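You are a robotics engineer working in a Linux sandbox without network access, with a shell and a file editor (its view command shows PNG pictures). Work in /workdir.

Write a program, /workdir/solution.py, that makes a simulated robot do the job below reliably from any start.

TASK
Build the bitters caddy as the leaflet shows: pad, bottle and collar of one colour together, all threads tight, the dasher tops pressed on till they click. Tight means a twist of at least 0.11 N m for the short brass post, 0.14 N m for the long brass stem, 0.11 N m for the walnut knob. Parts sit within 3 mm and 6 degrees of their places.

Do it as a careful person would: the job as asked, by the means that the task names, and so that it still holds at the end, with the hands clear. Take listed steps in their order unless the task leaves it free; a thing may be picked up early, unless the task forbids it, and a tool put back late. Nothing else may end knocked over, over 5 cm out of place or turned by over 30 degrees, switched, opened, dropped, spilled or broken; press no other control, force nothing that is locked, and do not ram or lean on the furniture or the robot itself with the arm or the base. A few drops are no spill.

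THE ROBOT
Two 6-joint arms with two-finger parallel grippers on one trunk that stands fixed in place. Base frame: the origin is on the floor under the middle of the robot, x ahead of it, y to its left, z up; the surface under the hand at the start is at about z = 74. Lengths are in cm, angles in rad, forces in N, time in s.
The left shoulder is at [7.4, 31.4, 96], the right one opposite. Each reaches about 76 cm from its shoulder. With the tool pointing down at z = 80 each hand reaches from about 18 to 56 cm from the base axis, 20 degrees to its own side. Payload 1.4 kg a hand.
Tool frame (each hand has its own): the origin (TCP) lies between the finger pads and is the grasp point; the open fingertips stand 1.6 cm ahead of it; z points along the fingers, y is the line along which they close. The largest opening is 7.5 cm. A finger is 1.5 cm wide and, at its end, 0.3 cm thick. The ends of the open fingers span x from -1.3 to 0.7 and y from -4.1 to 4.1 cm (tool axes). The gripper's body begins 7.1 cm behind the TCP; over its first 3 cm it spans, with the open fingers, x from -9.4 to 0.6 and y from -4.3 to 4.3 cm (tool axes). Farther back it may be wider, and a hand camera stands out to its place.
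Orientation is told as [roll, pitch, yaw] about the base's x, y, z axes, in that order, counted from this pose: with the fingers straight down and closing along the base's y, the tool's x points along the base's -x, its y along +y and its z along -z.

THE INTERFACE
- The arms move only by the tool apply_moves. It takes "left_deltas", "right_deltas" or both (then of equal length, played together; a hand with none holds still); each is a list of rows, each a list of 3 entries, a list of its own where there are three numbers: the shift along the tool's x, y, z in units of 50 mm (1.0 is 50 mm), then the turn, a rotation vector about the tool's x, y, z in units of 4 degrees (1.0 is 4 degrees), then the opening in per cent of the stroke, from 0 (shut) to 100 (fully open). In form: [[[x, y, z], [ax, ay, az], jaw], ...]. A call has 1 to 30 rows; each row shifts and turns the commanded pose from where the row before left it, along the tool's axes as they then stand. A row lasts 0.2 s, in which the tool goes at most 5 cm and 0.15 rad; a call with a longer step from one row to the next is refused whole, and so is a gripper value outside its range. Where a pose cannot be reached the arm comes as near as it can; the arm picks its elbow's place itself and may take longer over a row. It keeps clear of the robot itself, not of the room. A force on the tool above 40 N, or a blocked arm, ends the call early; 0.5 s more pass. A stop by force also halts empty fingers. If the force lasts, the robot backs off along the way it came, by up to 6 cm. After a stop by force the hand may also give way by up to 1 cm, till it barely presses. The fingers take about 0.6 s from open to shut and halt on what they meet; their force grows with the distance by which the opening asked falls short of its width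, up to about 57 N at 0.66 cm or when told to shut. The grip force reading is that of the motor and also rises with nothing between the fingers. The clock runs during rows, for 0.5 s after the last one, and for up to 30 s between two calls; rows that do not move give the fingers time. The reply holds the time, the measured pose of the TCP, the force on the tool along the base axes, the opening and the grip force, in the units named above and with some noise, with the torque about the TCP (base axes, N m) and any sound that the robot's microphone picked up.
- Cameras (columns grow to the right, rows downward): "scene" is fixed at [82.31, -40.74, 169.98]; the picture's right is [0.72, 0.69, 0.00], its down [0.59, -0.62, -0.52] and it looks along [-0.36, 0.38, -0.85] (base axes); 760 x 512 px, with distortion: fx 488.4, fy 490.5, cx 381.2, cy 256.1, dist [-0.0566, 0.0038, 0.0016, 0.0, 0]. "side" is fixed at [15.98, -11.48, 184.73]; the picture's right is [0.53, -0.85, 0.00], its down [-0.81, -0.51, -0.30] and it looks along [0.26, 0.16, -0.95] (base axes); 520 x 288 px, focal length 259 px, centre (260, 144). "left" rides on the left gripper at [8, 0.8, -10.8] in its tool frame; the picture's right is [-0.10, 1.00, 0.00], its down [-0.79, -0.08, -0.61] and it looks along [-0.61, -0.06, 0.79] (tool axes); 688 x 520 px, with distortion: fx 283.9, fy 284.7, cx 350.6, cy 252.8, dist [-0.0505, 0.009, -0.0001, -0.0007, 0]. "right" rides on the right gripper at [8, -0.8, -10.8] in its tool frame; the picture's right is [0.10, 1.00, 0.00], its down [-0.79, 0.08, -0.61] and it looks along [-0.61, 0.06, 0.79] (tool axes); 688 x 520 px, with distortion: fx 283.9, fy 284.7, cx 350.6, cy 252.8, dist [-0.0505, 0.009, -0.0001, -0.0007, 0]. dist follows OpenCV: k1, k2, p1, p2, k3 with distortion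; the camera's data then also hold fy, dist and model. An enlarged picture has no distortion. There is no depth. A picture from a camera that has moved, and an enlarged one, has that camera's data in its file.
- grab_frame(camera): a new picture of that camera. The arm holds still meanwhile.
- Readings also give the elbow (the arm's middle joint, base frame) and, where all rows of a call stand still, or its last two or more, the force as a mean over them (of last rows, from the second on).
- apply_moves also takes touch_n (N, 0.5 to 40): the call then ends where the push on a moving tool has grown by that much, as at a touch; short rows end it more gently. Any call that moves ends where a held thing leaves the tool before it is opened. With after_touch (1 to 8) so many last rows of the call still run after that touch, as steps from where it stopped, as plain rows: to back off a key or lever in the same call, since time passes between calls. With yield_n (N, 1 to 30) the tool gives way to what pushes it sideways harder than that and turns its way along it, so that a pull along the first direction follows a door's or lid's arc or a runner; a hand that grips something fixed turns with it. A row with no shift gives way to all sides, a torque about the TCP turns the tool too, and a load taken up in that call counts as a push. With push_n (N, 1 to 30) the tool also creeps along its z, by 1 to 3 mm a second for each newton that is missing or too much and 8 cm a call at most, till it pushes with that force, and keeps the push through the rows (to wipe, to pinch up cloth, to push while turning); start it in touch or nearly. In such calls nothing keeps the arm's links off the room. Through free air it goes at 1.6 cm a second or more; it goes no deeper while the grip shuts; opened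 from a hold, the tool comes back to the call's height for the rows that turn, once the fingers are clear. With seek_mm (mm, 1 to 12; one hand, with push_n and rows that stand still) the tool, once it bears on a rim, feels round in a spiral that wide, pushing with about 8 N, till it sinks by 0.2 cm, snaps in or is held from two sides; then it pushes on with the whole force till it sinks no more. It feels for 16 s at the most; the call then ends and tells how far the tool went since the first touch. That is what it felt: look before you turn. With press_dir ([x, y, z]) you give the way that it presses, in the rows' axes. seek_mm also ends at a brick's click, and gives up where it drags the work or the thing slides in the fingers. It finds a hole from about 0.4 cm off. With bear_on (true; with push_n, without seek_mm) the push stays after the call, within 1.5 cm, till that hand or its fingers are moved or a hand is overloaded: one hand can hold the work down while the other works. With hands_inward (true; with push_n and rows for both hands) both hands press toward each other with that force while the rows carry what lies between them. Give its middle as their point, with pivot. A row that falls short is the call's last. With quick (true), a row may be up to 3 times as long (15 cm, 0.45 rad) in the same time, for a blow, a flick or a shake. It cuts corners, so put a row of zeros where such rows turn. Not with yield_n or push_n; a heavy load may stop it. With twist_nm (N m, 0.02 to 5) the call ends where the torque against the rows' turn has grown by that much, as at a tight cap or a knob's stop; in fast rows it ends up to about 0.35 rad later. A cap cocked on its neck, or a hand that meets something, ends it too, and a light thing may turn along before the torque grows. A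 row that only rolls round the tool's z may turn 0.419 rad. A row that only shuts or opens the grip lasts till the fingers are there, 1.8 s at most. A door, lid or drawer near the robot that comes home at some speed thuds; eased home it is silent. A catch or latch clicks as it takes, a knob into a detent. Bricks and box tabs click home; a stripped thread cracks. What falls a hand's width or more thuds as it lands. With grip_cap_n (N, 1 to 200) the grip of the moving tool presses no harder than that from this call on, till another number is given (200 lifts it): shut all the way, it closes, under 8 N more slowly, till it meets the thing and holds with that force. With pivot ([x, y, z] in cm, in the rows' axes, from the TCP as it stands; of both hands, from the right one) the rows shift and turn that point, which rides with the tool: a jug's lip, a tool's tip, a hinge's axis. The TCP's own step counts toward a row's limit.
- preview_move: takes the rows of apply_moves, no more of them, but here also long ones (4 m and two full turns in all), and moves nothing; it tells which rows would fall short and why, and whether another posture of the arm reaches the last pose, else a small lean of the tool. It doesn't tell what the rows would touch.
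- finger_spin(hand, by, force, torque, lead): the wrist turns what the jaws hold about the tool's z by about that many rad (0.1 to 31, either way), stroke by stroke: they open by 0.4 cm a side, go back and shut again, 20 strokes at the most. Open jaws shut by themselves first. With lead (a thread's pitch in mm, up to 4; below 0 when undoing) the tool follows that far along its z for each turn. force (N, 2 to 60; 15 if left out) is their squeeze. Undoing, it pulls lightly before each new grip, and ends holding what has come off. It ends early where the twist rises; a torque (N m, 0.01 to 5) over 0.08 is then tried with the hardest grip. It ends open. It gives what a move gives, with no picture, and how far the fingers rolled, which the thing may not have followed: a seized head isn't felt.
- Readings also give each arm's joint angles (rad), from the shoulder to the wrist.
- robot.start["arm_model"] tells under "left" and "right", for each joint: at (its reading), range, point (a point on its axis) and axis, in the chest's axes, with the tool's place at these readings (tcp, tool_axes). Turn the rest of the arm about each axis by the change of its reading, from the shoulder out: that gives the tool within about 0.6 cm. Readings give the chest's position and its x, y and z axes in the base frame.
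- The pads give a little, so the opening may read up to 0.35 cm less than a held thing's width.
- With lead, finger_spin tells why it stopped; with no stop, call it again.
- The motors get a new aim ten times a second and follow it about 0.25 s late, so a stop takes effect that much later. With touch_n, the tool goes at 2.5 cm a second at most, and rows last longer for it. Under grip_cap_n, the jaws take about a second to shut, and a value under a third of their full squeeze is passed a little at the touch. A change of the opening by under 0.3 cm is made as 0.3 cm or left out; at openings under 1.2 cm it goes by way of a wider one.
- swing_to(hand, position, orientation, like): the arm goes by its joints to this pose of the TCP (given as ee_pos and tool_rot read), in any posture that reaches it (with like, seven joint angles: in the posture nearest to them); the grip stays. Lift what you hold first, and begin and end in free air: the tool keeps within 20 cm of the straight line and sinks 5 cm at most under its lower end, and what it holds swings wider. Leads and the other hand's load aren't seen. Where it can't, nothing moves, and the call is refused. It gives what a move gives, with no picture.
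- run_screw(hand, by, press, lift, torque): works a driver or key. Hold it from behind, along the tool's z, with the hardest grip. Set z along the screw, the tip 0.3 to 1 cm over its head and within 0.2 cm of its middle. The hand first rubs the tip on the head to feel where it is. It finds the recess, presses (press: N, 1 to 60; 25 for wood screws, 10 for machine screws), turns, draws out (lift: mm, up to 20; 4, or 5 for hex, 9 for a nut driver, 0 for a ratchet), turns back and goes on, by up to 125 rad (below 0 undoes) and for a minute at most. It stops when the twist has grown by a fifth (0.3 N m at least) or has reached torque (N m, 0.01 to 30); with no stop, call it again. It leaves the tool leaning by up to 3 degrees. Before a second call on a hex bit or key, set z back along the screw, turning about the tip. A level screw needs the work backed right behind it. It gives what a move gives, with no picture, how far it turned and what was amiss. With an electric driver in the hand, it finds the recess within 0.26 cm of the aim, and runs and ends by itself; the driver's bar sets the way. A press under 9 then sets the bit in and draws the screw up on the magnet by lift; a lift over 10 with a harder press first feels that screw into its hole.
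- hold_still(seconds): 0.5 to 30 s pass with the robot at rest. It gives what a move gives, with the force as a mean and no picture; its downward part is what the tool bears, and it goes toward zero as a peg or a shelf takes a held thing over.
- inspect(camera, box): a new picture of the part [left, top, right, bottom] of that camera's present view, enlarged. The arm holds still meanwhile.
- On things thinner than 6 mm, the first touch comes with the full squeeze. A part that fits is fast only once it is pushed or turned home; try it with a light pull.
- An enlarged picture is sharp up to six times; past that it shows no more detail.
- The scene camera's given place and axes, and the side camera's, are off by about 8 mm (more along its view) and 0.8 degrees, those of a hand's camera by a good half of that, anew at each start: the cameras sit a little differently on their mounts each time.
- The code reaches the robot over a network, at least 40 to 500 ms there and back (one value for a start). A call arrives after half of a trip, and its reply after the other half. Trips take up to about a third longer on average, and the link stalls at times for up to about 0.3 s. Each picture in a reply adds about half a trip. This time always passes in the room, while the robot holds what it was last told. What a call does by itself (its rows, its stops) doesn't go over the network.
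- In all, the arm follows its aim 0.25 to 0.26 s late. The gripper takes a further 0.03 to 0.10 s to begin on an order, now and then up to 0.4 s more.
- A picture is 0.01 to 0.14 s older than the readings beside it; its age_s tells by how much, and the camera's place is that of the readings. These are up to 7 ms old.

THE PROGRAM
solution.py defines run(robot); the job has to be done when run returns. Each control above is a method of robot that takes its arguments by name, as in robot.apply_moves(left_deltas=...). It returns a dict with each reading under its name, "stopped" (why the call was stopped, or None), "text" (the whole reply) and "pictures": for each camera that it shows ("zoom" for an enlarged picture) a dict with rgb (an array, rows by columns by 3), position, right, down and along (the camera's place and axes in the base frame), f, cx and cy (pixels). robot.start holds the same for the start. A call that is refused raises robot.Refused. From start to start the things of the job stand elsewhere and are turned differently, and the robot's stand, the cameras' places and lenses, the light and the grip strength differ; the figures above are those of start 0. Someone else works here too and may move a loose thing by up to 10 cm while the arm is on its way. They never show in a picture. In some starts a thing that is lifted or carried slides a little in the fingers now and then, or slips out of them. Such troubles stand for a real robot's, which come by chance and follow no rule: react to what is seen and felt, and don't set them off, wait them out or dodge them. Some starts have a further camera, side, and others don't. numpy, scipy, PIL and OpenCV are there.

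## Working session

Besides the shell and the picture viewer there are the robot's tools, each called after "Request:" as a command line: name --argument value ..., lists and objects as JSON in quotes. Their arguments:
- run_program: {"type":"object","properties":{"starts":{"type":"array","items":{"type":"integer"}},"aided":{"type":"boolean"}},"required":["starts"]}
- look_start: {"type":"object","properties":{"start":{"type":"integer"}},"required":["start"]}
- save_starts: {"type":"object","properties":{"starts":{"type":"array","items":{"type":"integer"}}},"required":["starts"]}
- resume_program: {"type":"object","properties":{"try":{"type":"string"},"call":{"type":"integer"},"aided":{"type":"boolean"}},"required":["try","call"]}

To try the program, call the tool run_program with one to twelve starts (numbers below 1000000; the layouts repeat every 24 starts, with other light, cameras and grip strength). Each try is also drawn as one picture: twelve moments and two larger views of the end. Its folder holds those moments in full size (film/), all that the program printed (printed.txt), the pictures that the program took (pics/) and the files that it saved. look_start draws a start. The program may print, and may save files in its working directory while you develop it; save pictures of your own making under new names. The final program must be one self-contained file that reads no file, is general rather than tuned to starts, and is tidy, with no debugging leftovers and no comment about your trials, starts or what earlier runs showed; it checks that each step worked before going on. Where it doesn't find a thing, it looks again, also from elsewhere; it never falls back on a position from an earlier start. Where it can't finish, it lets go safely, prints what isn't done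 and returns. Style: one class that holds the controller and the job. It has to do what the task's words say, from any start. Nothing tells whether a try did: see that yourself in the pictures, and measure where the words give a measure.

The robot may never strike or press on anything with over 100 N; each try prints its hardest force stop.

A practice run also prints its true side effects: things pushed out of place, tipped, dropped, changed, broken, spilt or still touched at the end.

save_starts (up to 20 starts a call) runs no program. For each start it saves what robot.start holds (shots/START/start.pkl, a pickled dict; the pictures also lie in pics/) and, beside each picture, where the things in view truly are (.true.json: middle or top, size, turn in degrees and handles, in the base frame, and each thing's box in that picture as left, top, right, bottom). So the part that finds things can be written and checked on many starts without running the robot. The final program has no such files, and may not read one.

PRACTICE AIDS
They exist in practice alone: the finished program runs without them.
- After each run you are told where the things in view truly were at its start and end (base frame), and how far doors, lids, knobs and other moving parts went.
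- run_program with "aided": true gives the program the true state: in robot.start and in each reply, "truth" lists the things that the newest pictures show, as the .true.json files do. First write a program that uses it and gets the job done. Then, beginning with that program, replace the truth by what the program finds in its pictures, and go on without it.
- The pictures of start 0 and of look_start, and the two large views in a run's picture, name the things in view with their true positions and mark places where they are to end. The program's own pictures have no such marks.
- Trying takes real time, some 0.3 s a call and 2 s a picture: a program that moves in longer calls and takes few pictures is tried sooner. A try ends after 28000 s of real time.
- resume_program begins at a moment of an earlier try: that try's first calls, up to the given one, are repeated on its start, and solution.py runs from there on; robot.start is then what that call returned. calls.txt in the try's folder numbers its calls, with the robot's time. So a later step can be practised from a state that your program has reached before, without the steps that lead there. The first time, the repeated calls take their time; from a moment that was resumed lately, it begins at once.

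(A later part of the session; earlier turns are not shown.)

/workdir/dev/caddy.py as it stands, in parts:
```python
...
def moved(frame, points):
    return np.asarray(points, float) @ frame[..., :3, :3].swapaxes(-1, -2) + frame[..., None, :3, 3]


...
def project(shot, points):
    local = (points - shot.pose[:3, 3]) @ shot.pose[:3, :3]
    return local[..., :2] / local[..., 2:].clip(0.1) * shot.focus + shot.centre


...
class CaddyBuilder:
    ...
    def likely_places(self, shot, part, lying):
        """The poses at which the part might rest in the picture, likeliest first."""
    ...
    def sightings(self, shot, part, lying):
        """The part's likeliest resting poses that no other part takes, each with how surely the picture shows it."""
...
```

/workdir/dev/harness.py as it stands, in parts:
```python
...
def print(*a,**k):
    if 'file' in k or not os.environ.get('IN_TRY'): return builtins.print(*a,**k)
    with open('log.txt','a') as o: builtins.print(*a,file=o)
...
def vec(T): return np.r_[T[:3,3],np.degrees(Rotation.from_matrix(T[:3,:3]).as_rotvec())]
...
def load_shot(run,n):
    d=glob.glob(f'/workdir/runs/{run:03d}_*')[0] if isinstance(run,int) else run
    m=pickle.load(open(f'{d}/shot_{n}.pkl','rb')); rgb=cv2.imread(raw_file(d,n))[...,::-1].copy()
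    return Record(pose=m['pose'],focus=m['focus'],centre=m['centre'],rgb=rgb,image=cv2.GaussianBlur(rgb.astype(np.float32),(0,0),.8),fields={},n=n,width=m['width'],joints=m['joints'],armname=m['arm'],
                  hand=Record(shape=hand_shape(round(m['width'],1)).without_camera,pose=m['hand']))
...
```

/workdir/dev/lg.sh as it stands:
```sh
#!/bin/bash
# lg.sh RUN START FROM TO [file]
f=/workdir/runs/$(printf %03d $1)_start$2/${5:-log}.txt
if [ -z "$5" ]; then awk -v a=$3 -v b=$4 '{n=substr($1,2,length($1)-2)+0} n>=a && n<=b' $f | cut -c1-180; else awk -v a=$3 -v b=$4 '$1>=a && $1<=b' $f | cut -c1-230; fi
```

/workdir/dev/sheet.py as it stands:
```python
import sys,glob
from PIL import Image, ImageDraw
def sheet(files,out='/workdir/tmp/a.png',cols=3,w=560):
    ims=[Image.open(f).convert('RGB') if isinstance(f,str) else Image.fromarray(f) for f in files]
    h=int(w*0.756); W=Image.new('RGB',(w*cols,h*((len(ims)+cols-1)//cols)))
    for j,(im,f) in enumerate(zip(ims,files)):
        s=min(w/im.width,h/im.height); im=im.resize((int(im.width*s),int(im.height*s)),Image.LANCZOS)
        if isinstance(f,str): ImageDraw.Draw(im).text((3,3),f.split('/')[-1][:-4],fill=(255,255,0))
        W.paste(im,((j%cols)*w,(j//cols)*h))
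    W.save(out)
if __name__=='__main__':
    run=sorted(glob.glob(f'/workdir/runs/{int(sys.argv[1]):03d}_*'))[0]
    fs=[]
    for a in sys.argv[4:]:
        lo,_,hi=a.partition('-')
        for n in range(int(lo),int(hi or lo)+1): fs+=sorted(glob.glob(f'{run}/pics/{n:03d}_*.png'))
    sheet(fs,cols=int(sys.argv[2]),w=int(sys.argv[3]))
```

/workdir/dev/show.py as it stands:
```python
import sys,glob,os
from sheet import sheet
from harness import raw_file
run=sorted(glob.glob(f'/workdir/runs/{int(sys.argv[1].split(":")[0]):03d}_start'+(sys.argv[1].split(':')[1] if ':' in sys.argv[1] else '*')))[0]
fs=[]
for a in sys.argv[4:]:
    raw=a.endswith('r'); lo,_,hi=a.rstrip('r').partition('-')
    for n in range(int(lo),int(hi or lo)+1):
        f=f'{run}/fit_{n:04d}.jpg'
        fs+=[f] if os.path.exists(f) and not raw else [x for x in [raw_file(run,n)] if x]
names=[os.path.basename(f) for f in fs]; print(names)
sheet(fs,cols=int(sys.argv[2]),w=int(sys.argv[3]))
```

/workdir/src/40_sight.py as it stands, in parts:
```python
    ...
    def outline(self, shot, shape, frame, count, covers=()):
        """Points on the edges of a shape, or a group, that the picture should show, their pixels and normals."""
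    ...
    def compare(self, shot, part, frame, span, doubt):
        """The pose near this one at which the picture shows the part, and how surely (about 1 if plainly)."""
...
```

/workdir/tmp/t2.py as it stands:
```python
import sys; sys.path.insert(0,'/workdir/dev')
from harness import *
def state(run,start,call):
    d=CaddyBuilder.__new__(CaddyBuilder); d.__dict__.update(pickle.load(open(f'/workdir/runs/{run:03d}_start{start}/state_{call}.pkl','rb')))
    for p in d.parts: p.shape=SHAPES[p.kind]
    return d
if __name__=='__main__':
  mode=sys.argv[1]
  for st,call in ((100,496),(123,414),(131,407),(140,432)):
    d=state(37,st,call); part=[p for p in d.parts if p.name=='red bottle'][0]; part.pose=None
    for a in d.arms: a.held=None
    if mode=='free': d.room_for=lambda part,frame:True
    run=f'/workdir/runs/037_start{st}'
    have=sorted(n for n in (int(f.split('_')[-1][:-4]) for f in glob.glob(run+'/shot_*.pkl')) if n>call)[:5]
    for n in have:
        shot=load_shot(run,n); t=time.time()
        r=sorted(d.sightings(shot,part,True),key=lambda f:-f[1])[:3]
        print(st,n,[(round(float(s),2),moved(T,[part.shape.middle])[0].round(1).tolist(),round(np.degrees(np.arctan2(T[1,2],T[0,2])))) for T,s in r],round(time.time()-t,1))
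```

View /workdir/tmp/a.png

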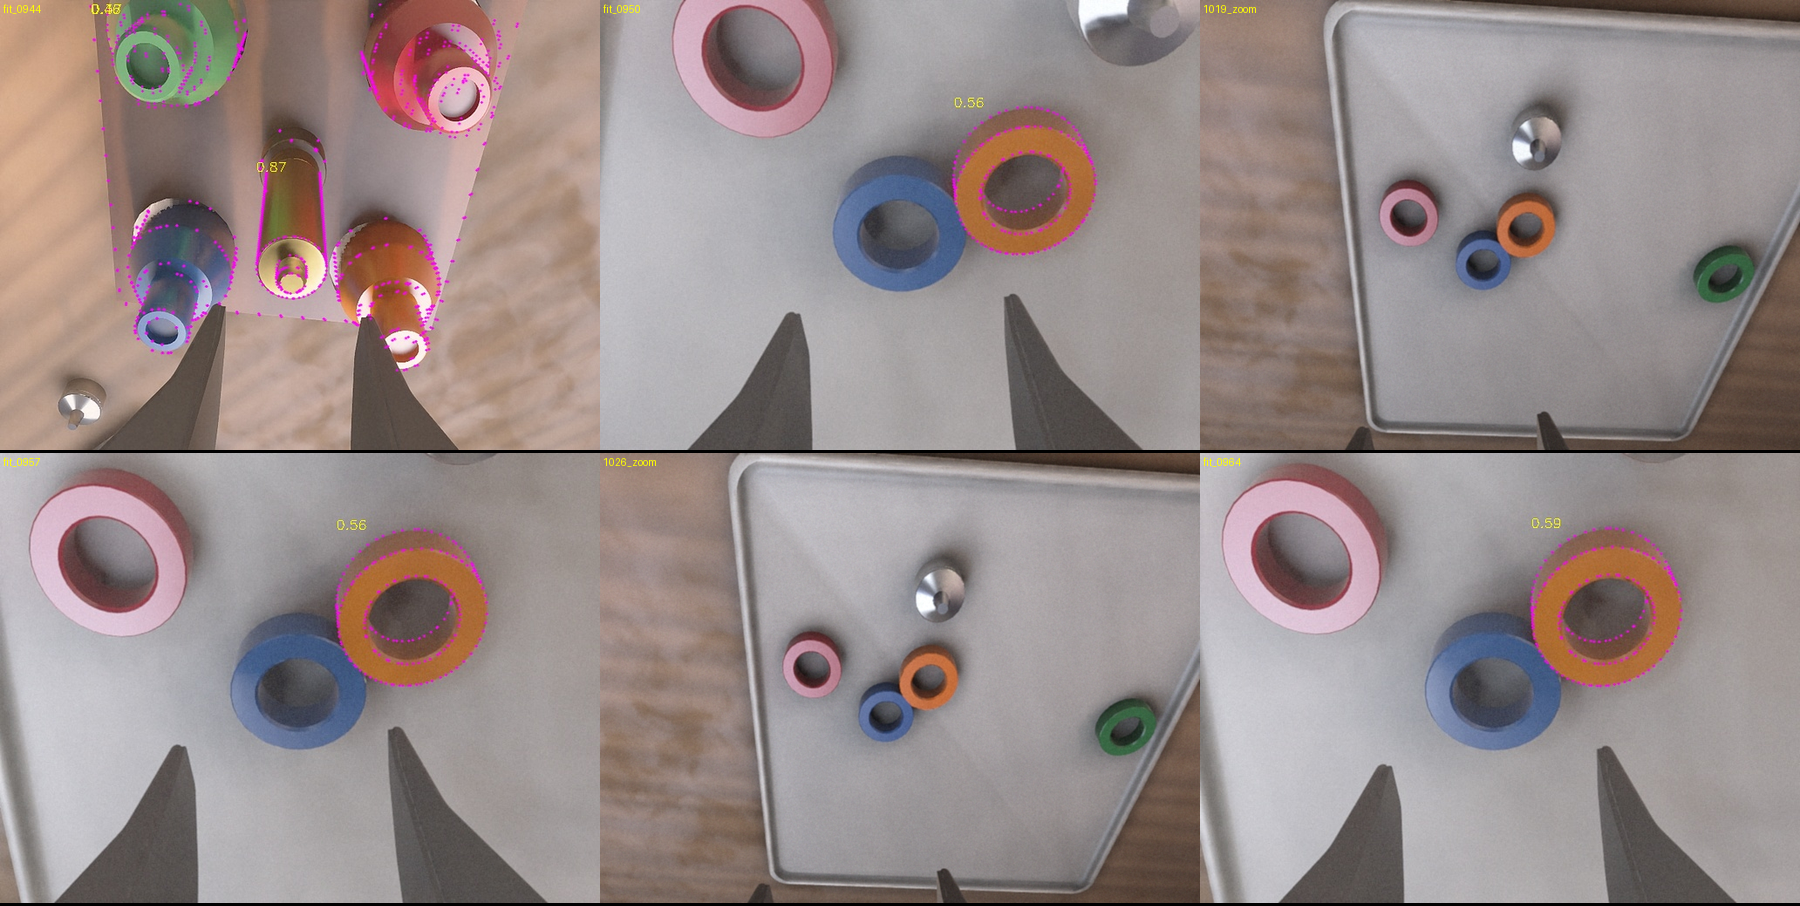

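```bash
cd /workdir; grep -n "dasher" runs/039_start107/log.txt | sed -n '1,200p' | grep -v "None" | tail -42 | head -30| cut -c1-130; echo;  grep "dasher" runs/039_start104/log.txt | grep -v None | awk -F'[][]' '$2>1270' | head -40 | cut -c1-130; cd dev; python3 show.py 39:104 4 450 1290-1330 1547 1559 | cut -c1-300
```

```text
621:[1399] ===== dasher done t=3554 cpu=208
622:[1399] install dasher
638:[1435]   recognise dasher [ 53.9  30.5  75.5  69.2  69.8 -68.7]
640:[1439]     saw dasher False 0.4 [0. 0. 0. 0. 0. 0.]
641:[1439] SETBACK the dasher isn't where it was
643:[1440] install dasher
644:[1442]   recognise dasher [ 42.3  30.5  75.6  68.   68.8 -69.3]
646:[1446]     saw dasher False 0.31 [0. 0. 0. 0. 0. 0.]
647:[1446] SETBACK the dasher isn't where it was
649:[1447] install dasher
654:[1457]   recognise dasher [ 45.8  30.3  75.6  69.   68.7 -69.8]
656:[1461]     saw dasher False 0.25 [0. 0. 0. 0. 0. 0.]
657:[1461] SETBACK the dasher isn't where it was
659:[1462] install dasher
660:[1464]   recognise dasher [ 52.3  30.6  75.6  68.1  69.1 -69. ]
662:[1468]     saw dasher False 0.22 [0. 0. 0. 0. 0. 0.]
663:[1468] SETBACK the dasher isn't where it was
665:[1470] install dasher
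669:[1478]   recognise dasher [ 58.8  30.6  75.7  68.4  68.6 -69.7]
671:[1482]     saw dasher False 0.18 [0. 0. 0. 0. 0. 0.]
672:[1482] SETBACK the dasher isn't where it was
674:[1483] install dasher
680:[1495]   recognise dasher [ 59.5  30.2  75.6  69.7  69.5 -69.2]
682:[1499]     saw dasher False 0.22 [0. 0. 0. 0. 0. 0.]
683:[1499] SETBACK the dasher isn't where it was
685:[1500] install dasher
691:[1512]   recognise dasher [ 60.4  30.2  75.7  69.8  69.5 -69.3]
693:[1516]     saw dasher False 0.21 [0. 0. 0. 0. 0. 0.]
694:[1516] SETBACK the dasher isn't where it was
696:[1518] install dasher

[1305]   recognise dasher [  39.6   36.6   75.4 -123.9    8.5  122.5]
[1309]     saw dasher False 0.23 [0. 0. 0. 0. 0. 0.]
[1309] SETBACK the dasher isn't where it was
[1310] install dasher
[1320]   recognise dasher [ 48.6  30.4  75.5  74.4  65.6 -74.6]
[1324]     saw dasher False 0.2 [0. 0. 0. 0. 0. 0.]
[1324] SETBACK the dasher isn't where it was
[1325] install dasher
[1354]   recognise dasher [ 47.5 -18.3  75.6 -69.6  69.   69.7]
[1358]     saw dasher False 0.24 [0. 0. 0. 0. 0. 0.]
[1358] SETBACK the dasher isn't where it was
[1359] install dasher
[1431]   recognise dasher [ 37.9 -26.1  75.5  -1.3  89.9   1.3]
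[1435]     saw dasher False 0.29 [0. 0. 0. 0. 0. 0.]
[1435] SETBACK the dasher isn't where it was
[1437] install dasher
[1521]   recognise dasher [ 54.9 -44.1  75.1 -69.8  69.2  69.6]
[1525]     saw dasher False 0.31 [0. 0. 0. 0. 0. 0.]
[1525] SETBACK the dasher isn't where it was
[1526] install dasher
[1532]   recognise dasher [ 55.8 -41.3  75.1  69.9  69.7 -69.1]
[1536]     saw dasher False 0.25 [0. 0. 0. 0. 0. 0.]
[1536] SETBACK the dasher isn't where it was
[1537] install dasher
[1543]   recognise dasher [ 51.4 -41.2  74.8  68.6  68.9 -69.5]
[1547]     saw dasher False 0.3 [0. 0. 0. 0. 0. 0.]
[1547] SETBACK the dasher isn't where it was
[1549] install dasher
[1555]   recognise dasher [ 54.5 -41.2  75.2  69.2  69.7 -68.8]
[1559]     saw dasher False 0.28 [0. 0. 0. 0. 0. 0.]
[1559] SETBACK the dasher isn't where it was
[1560] install dasher
[1566]   recognise dasher [ 51.1 -41.2  74.7  68.3  68.8 -69.4]
[1570]     saw dasher False 0.26 [0. 0. 0. 0. 0. 0.]
[1570] SETBACK the dasher isn't where it was
[1571] install dasher
[1577]   recognise dasher [ 54.6 -41.2  75.3  69.2  69.8 -68.8]
[1581]     saw dasher False 0.29 [0. 0. 0. 0. 0. 0.]
[1581] SETBACK the dasher isn't where it was
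['1363_zoom.png', '1366_zoom.png', '1368_zoom.png', '1370_zoom.png', '1372_zoom.png', '1374_zoom.png', '1376_zoom.png', '1378_zoom.png', 'fit_1309.jpg', '1385_zoom.png', '1387_zoom.png', '1389_zoom.png', '1391_zoom.png', '1393_zoom.png', '1397_zoom.png', '1400_zoom.png', '1402_zoom.png', 'fit_1547.j
```

View /workdir/tmp/a.png

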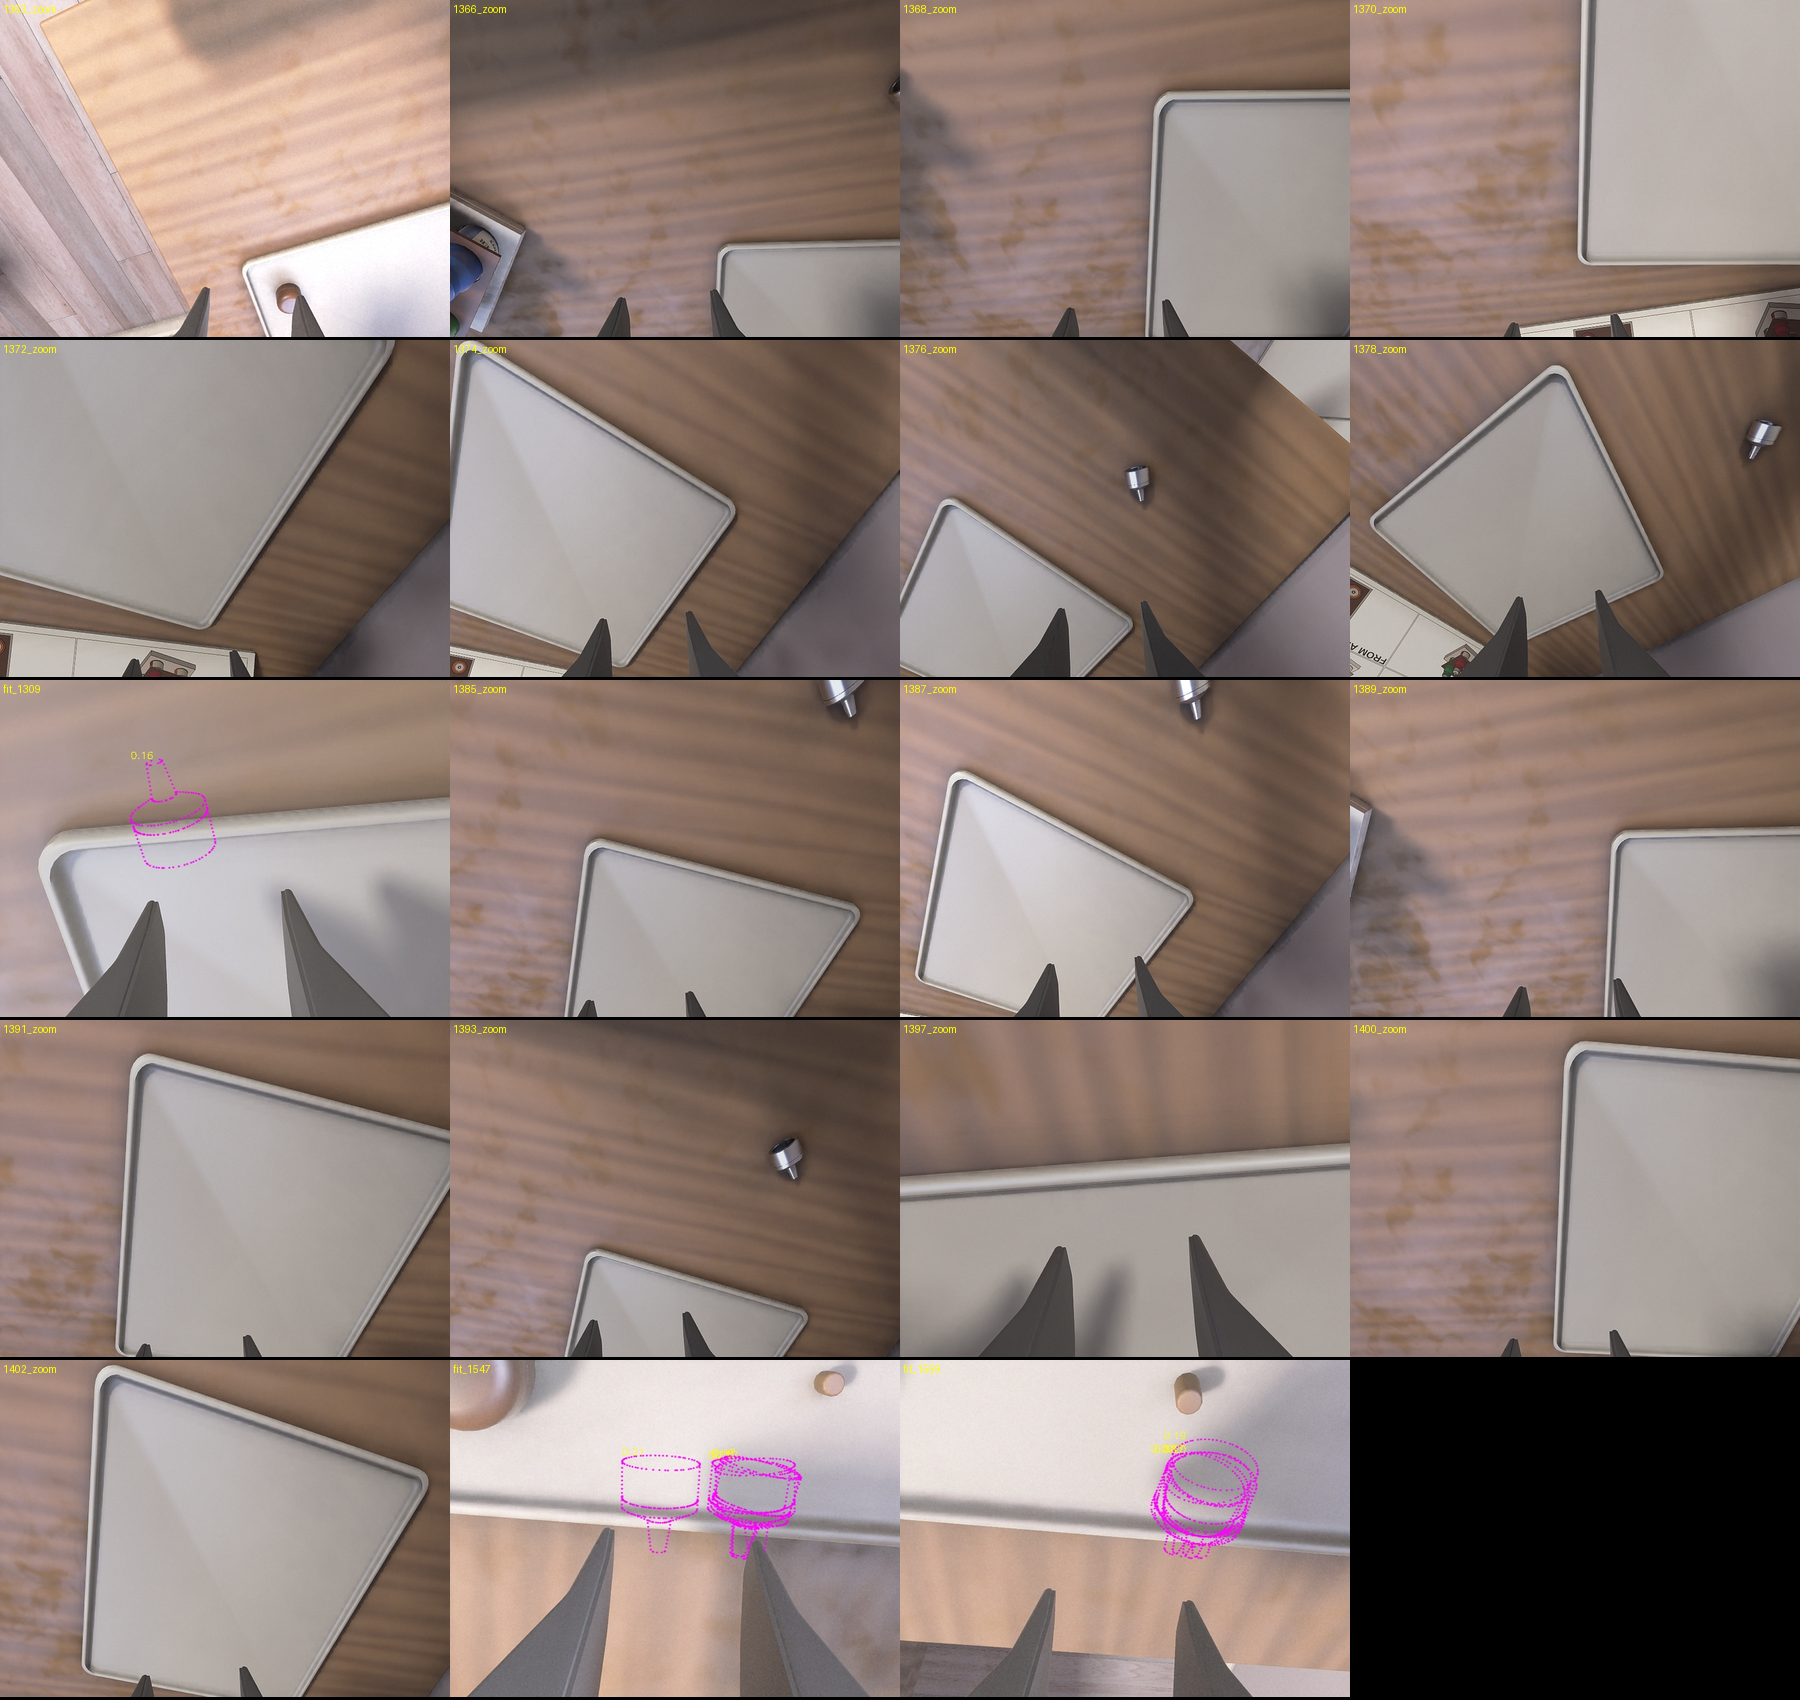

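```bash
cd /workdir; grep "dasher" runs/039_start107/log.txt | awk -F'[][]' '$2<1402' | grep -v "PROBE\|press" | cut -c1-130 | head -60; echo; echo "surveys with a missing part:"; grep -l "" runs/0[23]*/log.txt | while read f; do awk -v f=$f '/surveyed/{exit} /recognise.*None/{print f,$0}' $f; done
```

```text
[82]   recognise dasher [ 42.9 -24.8  74.    0.    0.2   0.1]
[82]   recognise dasher [44.8 35.2 73.7  0.1  0.2 -0.4]
[82]   recognise dasher [43.3 50.  73.9 -0.   0.1  0.7]
[82]   recognise dasher [ 35.1 -23.3  73.3  -0.   -0.1   0.3]
[459]     saw dasher True 1.13 [-0.13 -0.14  0.4   0.29  0.12  0.13]
[473]     saw dasher True 1.15 [-0.02 -0.01  0.04  0.18  0.04  0.14]
[773]     saw dasher True 1.05 [-0.65  0.69  0.24 -0.9   0.94 -0.18]
[827]     saw dasher True 1.14 [ 0.25 -0.62  0.22  0.05 -0.01  0.23]
[1053]   recognise dasher [ 35.1 -23.3  73.6  -0.1  -0.1  -0.2]
[1053]   recognise dasher [44.8 35.3 73.7  0.1  0.3  0.7]
[1053]   recognise dasher [43.3 50.  73.9 -0.1  0.1  0.6]
[1053]   recognise dasher None
[1057]     saw dasher True 1.1 [-0.19 -0.21  0.46  0.56  0.44  0.51]
[1077]     saw dasher True 1.01 [ 0.04  0.02  0.02  0.14  0.16 -0.39]
[1196]     saw dasher True 1.06 [-0.07  0.03 -0.02 -0.04 -0.03  0.02]
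[1199]     saw dasher True 1.01 [ 0.07  0.01 -0.05 -0.06 -0.01  0.73]
[1225] install dasher
[1231]     saw dasher True 0.94 [-0.33  0.28  0.03 -0.23  0.74 -0.94]
[1234]     saw dasher True 0.97 [ 0.    0.02  0.01 -0.    0.09 -1.73]
[1237]     saw dasher True 0.97 [-0.03 -0.01  0.04 -0.11  0.02 -1.31]
[1245] SETBACK TEST DROP dasher 3 0
[1247] install dasher
[1250]   recognise dasher [ 43.7 -24.6  73.6  -0.1   0.2   1.8]
[1254]     saw dasher True 0.83 [-0.34  0.02  0.4  -0.29  0.52 -0.5 ]
[1257]     saw dasher True 1.02 [-0.04 -0.03  0.08 -0.38  0.15 -0.55]
[1286] ===== dasher done t=3260 cpu=186
[1286] install dasher
[1293]     saw dasher True 0.87 [ 0.03 -0.01 -0.03  0.16  0.15 -0.14]
[1296]     saw dasher True 0.9 [-0.03  0.01  0.13 -0.25 -0.18  1.65]
[1304] SETBACK TEST DROP dasher 3 0
[1306] install dasher
[1309]   recognise dasher [45.  35.2 73.7  0.1  0.3  0.3]
[1313]     saw dasher True 0.94 [-0.28 -0.06  0.46  0.43  0.42  0.97]
[1316]     saw dasher True 0.97 [-0.06  0.04  0.03  0.1   0.17  0.86]
[1342] ===== dasher done t=3400 cpu=191
[1342] install dasher
[1347]     saw dasher True 1.03 [-0.04 -0.42  0.33  0.88  0.58 -0.7 ]
[1350]     saw dasher True 1.04 [-0.12  0.11  0.02  0.12  0.22  0.99]
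[1358] SETBACK TEST DROP dasher 3 0
[1360] install dasher
[1363]   recognise dasher None
[1365]   recognise dasher [43.5 50.  73.7  0.1  0.2  0.5]
[1369]     saw dasher True 0.93 [-0.21 -0.29  0.52  0.67  0.74  3.92]
[1373]     saw dasher True 0.95 [-0.05 -0.06  0.05 -0.14  0.07  0.83]
[1399] ===== dasher done t=3554 cpu=208
[1399] install dasher
Not done: dasher, knob

surveys with a missing part:
runs/024_start68/log.txt [121]   recognise brass post None
runs/031_start134/log.txt [100]   recognise dasher None
runs/038_start140/log.txt [85]   recognise dasher None
```

```bash
cd /workdir; cat > tmp/t6.py <<'E'
import sys,re; sys.path.insert(0,'/workdir/tmp')
from t2 import *
run='/workdir/runs/039_start104'
ns=sorted(int(f.split('_')[-1][:-4]) for f in glob.glob(run+'/shot_*.pkl'))
calls=sorted(int(f.split('_')[-1][:-4]) for f in glob.glob(run+'/state_*.pkl'))
d=state(39,104,1309); part=[p for p in d.parts if p.kind=='dasher' and not p.done][0]
tiles=[]
for n in [n for n in ns if 1299<=n<=1322]:
    shot=load_shot(run,n)
    if shot.focus>1200: continue
    c=list(d.likely_places(shot,part,True))
    mids=[moved(T,[part.shape.middle])[0] for T in c]
    rank=[i for i,m in enumerate(mids) if norm(m[:2]-[27.3,46.8])<2.5]
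    print(n,'rank',rank,[(round(float(s),2),moved(T,[part.shape.middle])[0][:2].round().tolist()) for T,s in d.sightings(shot,part,True)])
    for i in rank[:1]:
        T,s=d.compare(shot,part,c[i],1.3,[1,1,.3,.008,.008,.1]); print('   true',round(s,2),vec(T).round(1))
        im=shot.rgb.copy(); P,uv,_=d.outline(shot,part.shape,T,120)
        cc=project(shot,moved(T,[part.shape.middle]))[0]; k=5; M=np.array([[k,0,200-cc[0]*k],[0,k,200-cc[1]*k]]); t=cv2.warpAffine(im,M,(400,400),flags=cv2.INTER_CUBIC)
        for u in uv: cv2.circle(t,tuple(((u-cc)*k+200).astype(int).tolist()),1,(255,0,255),-1)
        tiles.append(t)
cv2.imwrite('/workdir/tmp/a.png',np.hstack(tiles)[...,::-1])
E
python3 tmp/t6.py
```

```text
1299 rank [] [(0.3, [41.0, 55.0]), (0.28, [45.0, 55.0]), (0.5, [66.0, 52.0]), (0.29, [43.0, 56.0]), (0.29, [49.0, 55.0])]
1301 rank [] [(0.76, [66.0, 52.0]), (0.66, [65.0, 51.0]), (0.66, [65.0, 51.0]), (0.79, [66.0, 52.0]), (0.38, [37.0, 34.0]), (0.33, [38.0, 35.0]), (0.32, [38.0, 38.0])]
1303 rank [18] [(0.24, [47.0, 28.0]), (0.0, [50.0, 28.0]), (0.52, [38.0, 31.0]), (0.53, [39.0, 31.0]), (0.61, [25.0, 48.0]), (0.62, [26.0, 47.0]), (0.68, [26.0, 47.0]), (0.62, [26.0, 47.0])]
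   true 0.68 [ 25.   48.1  75.4  34.4  85.3 -34.3]
1305 rank [] [(0.32, [51.0, 54.0]), (0.65, [38.0, 36.0]), (0.82, [38.0, 37.0]), (0.43, [41.0, 30.0]), (0.76, [38.0, 34.0]), (0.65, [38.0, 34.0]), (0.41, [45.0, 30.0])]
1309 rank [] [(0.23, [39.0, 33.0]), (0.31, [38.0, 43.0]), (0.25, [37.0, 40.0]), (0.27, [38.0, 41.0]), (0.36, [38.0, 31.0])]
1312 rank [] [(0.66, [54.0, 28.0]), (0.59, [54.0, 29.0]), (0.52, [41.0, 30.0]), (0.46, [40.0, 31.0]), (0.5, [48.0, 29.0]), (0.51, [42.0, 30.0]), (0.49, [43.0, 30.0]), (0.57, [40.0, 30.0]), (0.52, [39.0, 31.0])]
1314 rank [] [(0.34, [54.0, 60.0]), (0.65, [62.0, 29.0]), (0.56, [61.0, 29.0]), (0.3, [59.0, 45.0]), (0.61, [62.0, 29.0]), (0.48, [61.0, 29.0]), (0.53, [56.0, 29.0]), (0.4, [57.0, 28.0])]
1316 rank [] [(0.44, [54.0, 28.0]), (0.53, [55.0, 28.0]), (0.2, [56.0, 29.0]), (0.51, [52.0, 28.0]), (0.62, [52.0, 29.0]), (0.49, [48.0, 29.0]), (0.49, [42.0, 30.0])]
1318 rank [] [(0.41, [39.0, 43.0]), (0.26, [62.0, 41.0]), (0.41, [39.0, 41.0]), (0.43, [38.0, 40.0]), (0.51, [60.0, 28.0]), (0.56, [60.0, 28.0])]
1320 rank [13] [(0.43, [46.0, 31.0]), (0.8, [47.0, 29.0]), (0.71, [48.0, 29.0]), (0.89, [48.0, 29.0]), (0.59, [49.0, 29.0]), (0.52, [40.0, 31.0]), (0.66, [40.0, 30.0]), (0.48, [41.0, 31.0])]
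   true 0.53 [ 25.2  48.1  75.4  32.3  85.8 -32.3]
```

View /workdir/tmp/a.png

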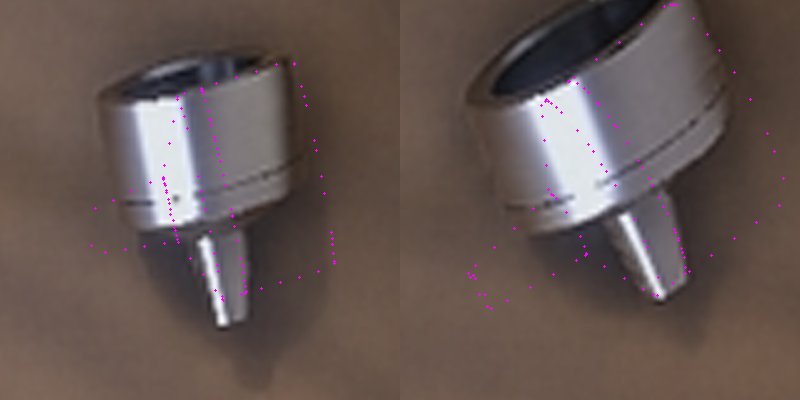

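```bash
cd /workdir; for f in runs/0[1-3]*/log.txt; do awk -v f=$f '/\] install /{p=$3" "$4} /PROBE|held [0-9]/{st=$2" "$3} /hold \[/{st="pick"} /STOPPED.*held thing left/{print f,$1,p,"|",st,"|",$5,$6}' $f; done | sed 's/runs\///; s/\/log.txt//' | column -t | cut -c1-110; echo; ls -d runs/0[1-3]*/ | wc -l; grep -c "dasher done" runs/0[1-3]*/log.txt | awk -F: '{s+=$2} END{print s}'
```

```text
114
176bash: column: command not found
```

```bash
cd /workdir; for f in runs/0[1-3]*/log.txt; do awk -v f=$f '/\] install /{p=$3" "$4} /PROBE|held [0-9]/{st=$2" "$3} /hold \[/{st="pick"} /STOPPED.*held thing left/{print f,$1,p,"|",st,"|",$5,$6}' $f; done | sed 's/runs\///; s/\/log.txt//' | cut -c1-110; dev/lg.sh 39 140 925 1025; dev/lg.sh 39 140 1008 1023 trace
```

```text
025_start82 [950] knob  | held 0.87 | row 20
030_start96 [970] knob  | PROBE pulled | row 4
030_start96 [992] knob  | PROBE pulled | row 4
033_start129 [1006] knob  | PROBE pulled | row 1
036_start160 [286] red bottle | pick | row 10
036_start165 [993] knob  | PROBE pulled | row 14
036_start165 [1014] knob  | PROBE pulled | row 1
036_start165 [1034] knob  | PROBE pulled | row 14
037_start100 [182] brass post | held 0.86 | row 13
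037_start140 [121] brass post | held 0.84 | row 25
037_start140 [963] red bottle | pick | row 4
038_start113 [522] orange bottle | held 0.69 | row 12
039_start111 [118] brass post | pick | row 10
039_start111 [445] red bottle | pick | row 6
039_start140 [669] brass stem | pick | row 7
039_start140 [735] brass stem | pick | row 8
039_start140 [1021] red collar | pick | row 17
[925]     saw green collar True 0.86 [ 0.13 -0.05  0.01  0.72  0.74 -0.84]
[925]   hold [51.5 47.  76.3] tilt 9 q [-0.36  1.12  0.97  0.91  1.54 -0.08]
[929]     saw green collar True 0.83 [-0.03  0.04  0.09  0.53  0.41 -0.02]
[935] SETBACK the fingers missed the green collar
[935] ===== before regain t=1982 cpu=132
[937] install green collar
[938]   hold [51.4 47.2 76.4] tilt 14 q [-0.37  1.05  1.09  0.87  1.36 -0.86]
[942]     saw green collar True 1.05 [-0.06 -0.26 -0.13 -0.3  -0.4   0.38]
[942]     saw orange collar True 1.15 [ 0.22 -0.27 -0.07  0.19 -0.43 -0.08]
[942]   hold [51.6 46.7 76.3] tilt 1 q [-0.27  1.11  1.01  1.06  1.56 -1.55]
[945]     saw green collar True 0.72 [-0.08  0.07  0.06  0.88 -0.23 -1.06]
[945]   hold [51.5 46.8 76.3] tilt 2 q [-0.27  1.09  1.04  1.03  1.57 -1.57]
[948]     saw green collar True 0.72 [-0.    0.05  0.04  0.75 -0.32 -2.07]
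[957]     held 0.98 [-0.   -0.01  0.02 -0.1   0.31 -0.  ] grasp [   0.1   -0.     2.  -109.5 -142.6    0.6]
[957]     caddy True 0.45 [ 0.11 -0.16 -0.22 -0.16 -0.44  0.41]
[957]     saw green bottle True 0.94 [-0.01 -0.01  0.   -0.1  -0.02 -0.  ]
[961]     caddy True 0.48 [-0.05  0.05 -0.02  0.33  0.31 -0.25]
[961]     saw green bottle True 0.85 [-0.03 -0.01  0.   -0.23 -0.01 -0.  ]
[963] PROBE near collar left heading 74 fk [-0.9  0.2 30. ]
[965] PROBE wiggle0 collar left heading 74 fk [-3.4  1.  17.9]
[967] PROBE down collar left heading 74 fk [-1.4  0.4  1.3]
[971]     caddy True 0.57 [ 0.01 -0.09  0.09 -0.18 -0.25  0.27]
[971]     saw green collar True 0.96 [-0.02 -0.01 -0.08 -0.11  1.43  0.16]
[971]   confirm [ -0.13  -0.06   0.07  -0.12   1.8  149.68]
[971] ===== green collar done t=2058 cpu=134
[971] install red collar
[972]   hold [50.4 25.5 76.2] tilt 4 q [0.06 1.03 1.15 0.91 1.58 0.37]
[976]     saw red collar True 0.98 [ 0.07 -0.16  0.05 -0.03  0.26  0.33]
[976]     saw orange collar True 1.09 [-0.11  0.15  0.   -0.39  0.1  -0.6 ]
[976]     saw dasher True 0.86 [ 0.02 -0.16  0.18 -0.79  0.35  0.71]
[976]   hold [50.5 25.4 76.3] tilt 4 q [0.08 1.04 1.12 0.93 1.56 0.13]
[979]     saw red collar True 1.07 [ 0.06 -0.01  0.02  0.19  0.12  0.66]
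[979]   hold [50.6 25.3 76.3] tilt 4 q [0.08 1.05 1.11 0.94 1.56 0.15]
[982]     saw red collar True 0.93 [-0.03  0.1  -0.01  0.07  0.15  2.53]
[997] SETBACK TEST DROP red collar 3 0
[997] ===== before regain t=2115 cpu=136
[999] install red collar
[1002]   recognise red collar [50.  25.4 73.8  0.1  0.4  0.2]
[1003]   hold [50.1 25.4 75.7] tilt 0 q [ 0.1   1.11  1.01  1.03  1.55 -0.11]
[1006]     saw red collar True 0.82 [-0.3   0.1   0.6   0.63  0.49 -0.04]
[1006]   hold [49.8 25.5 76.3] tilt 1 q [ 0.1   1.1   1.01  1.05  1.56 -0.11]
[1009]     saw red collar True 0.84 [-0.04  0.02  0.05 -0.23 -0.87 -1.86]
[1021] STOPPED stopped in row 17 (left hand): the held thing left the tool; the commanded pose is now the measured one
[1021] SETBACK stopped in row 17 (left hand): the held thing left the tool; the commanded pose is now the measured one
[1021] ===== before regain t=2171 cpu=137
[1023] install red collar
1008 apply l 14 t 2134.5 [50.29, 25.8, 80.31] [-0.018, 0.031, -0.206] w 4.28 0.1 F [-2.4, 0.0, -0.8] [0.02, 0.0, -0.01]
1010 apply l 3 t 2135.8 [50.27, 25.76, 78.77] [-0.019, 0.012, -0.244] w 4.28 0.1 F [10.5, -0.6, -1.9] [0.09, 0.07, 0.07]
1011 apply l 6 t 2137.6 [50.36, 25.72, 76.82] [-0.017, 0.007, -0.244] w 4.28 0.1 F [-0.7, 0.3, 3.6] [-0.02, 0.03, 0.04]
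1012 apply l 14 t 2141.0 [50.39, 25.81, 76.88] [-0.017, 0.005, -0.238] w 4.28 0.0 F [-2.2, 1.0, -0.6] [0.02, 0.03, 0.04]
1013 apply l 14 t 2144.4 [50.41, 25.77, 76.86] [-0.019, 0.005, -0.241] w 4.28 0.1 F [2.7, -1.0, 1.0] [-0.05, 0.09, -0.01]
1014 apply l 14 t 2147.8 [50.39, 25.82, 76.85] [-0.019, 0.004, -0.239] w 4.28 0.1 F [-4.2, 0.6, 2.2] [-0.07, -0.04, 0.01]
1015 apply l 14 t 2151.1 [50.39, 25.81, 76.84] [-0.017, 0.004, -0.237] w 4.28 0.4 F [-7.0, 0.1, 2.5] [-0.07, -0.06, -0.01]
1016 apply l 14 t 2154.5 [50.4, 25.8, 76.84] [-0.017, 0.004, -0.241] w 4.28 0.0 F [-1.8, 0.7, 2.8] [-0.04, 0.06, 0.02]
1017 apply l 14 t 2157.9 [50.4, 25.84, 76.83] [-0.017, 0.005, -0.239] w 4.28 0.1 F [1.5, -0.2, 3.0] [-0.06, -0.02, 0.02]
1018 apply l 14 t 2161.3 [50.39, 25.82, 76.83] [-0.019, 0.002, -0.241] w 4.28 0.1 F [1.7, -0.4, 3.6] [-0.11, 0.0, -0.02]
1019 apply l 2 t 2163.0 [50.33, 25.71, 76.83] [-0.028, 0.004, -0.237] w 3.13 21.1 F [-1.48, -0.17, 3.11] [-0.04, 0.07, 0.02]
1020 apply l 10 t 2165.6 [49.94, 25.7, 79.85] [-0.029, 0.028, -0.239] w 3.13 21.2 F [-0.4, -0.5, -1.8] [-0.09, -0.05, -0.02]
1021 apply l 17 t 2170.6 [32.43, -5.96, 91.62] [-0.012, 0.009, 0.337] w 0.0 25.3 F [0.8, -1.5, 0.0] [-0.01, -0.03, -0.01] stopped in row 17 (left hand): the held thing left the tool; the commanded pose is now the measured one
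1022 apply l 2 t 2171.8 [32.42, -5.96, 91.61] [-0.01, 0.009, 0.337] w 1.19 0.1 F [0.17, 0.2, -0.13] [0.02, -0.01, -0.04]
1023 apply l 16 t 2175.6 [34.99, -9.14, 96.09] [-0.149, -0.052, 0.337] w 1.19 0.1 F [-0.1, 1.7, -0.7] [0.0, 0.05, -0.05]
```

```bash
cd /workdir; ls; wc -l src/*.py; ls dev tmp | head -100
```

```text
dev
pics
runs
shots
solution.py
src
start0
tmp
  187 src/10_geometry.py
   68 src/20_models.py
  235 src/30_arm.py
  263 src/40_sight.py
   69 src/50_setup.py
  106 src/55_finding.py
  306 src/60_handling.py
  103 src/70_job.py
 1337 total
dev:
__pycache__
build.py
caddy.py
downs.py
ed.py
final.py
harness.py
lg.sh
lib.py
pics.py
sheet.py
show.py
stats.py
sum.py
vis.py

tmp:
a.png
a1.png
a2.png
a3.png
an1.py
an2.py
b.png
base1.py
cal.pkl
cal1.py
cal2.py
cal3.py
det.py
det0.pkl
det1.pkl
driver.py
dropper.py
e.py
final.py
final_chk.py
final_v1.py
fing.pkl
fing.py
fing2.py
fing3.py
fing4.py
fitdev.py
hy.py
o1.txt
o2.txt
prof.pkl
prof.py
prof2.py
prof3.py
q.py
scenes0.png
scenes1.png
scenes2.png
src_before_fixA
stiff.py
t.py
t1.py
t2.py
t3.py
t4.py
t5.py
t6.py
v.py
```

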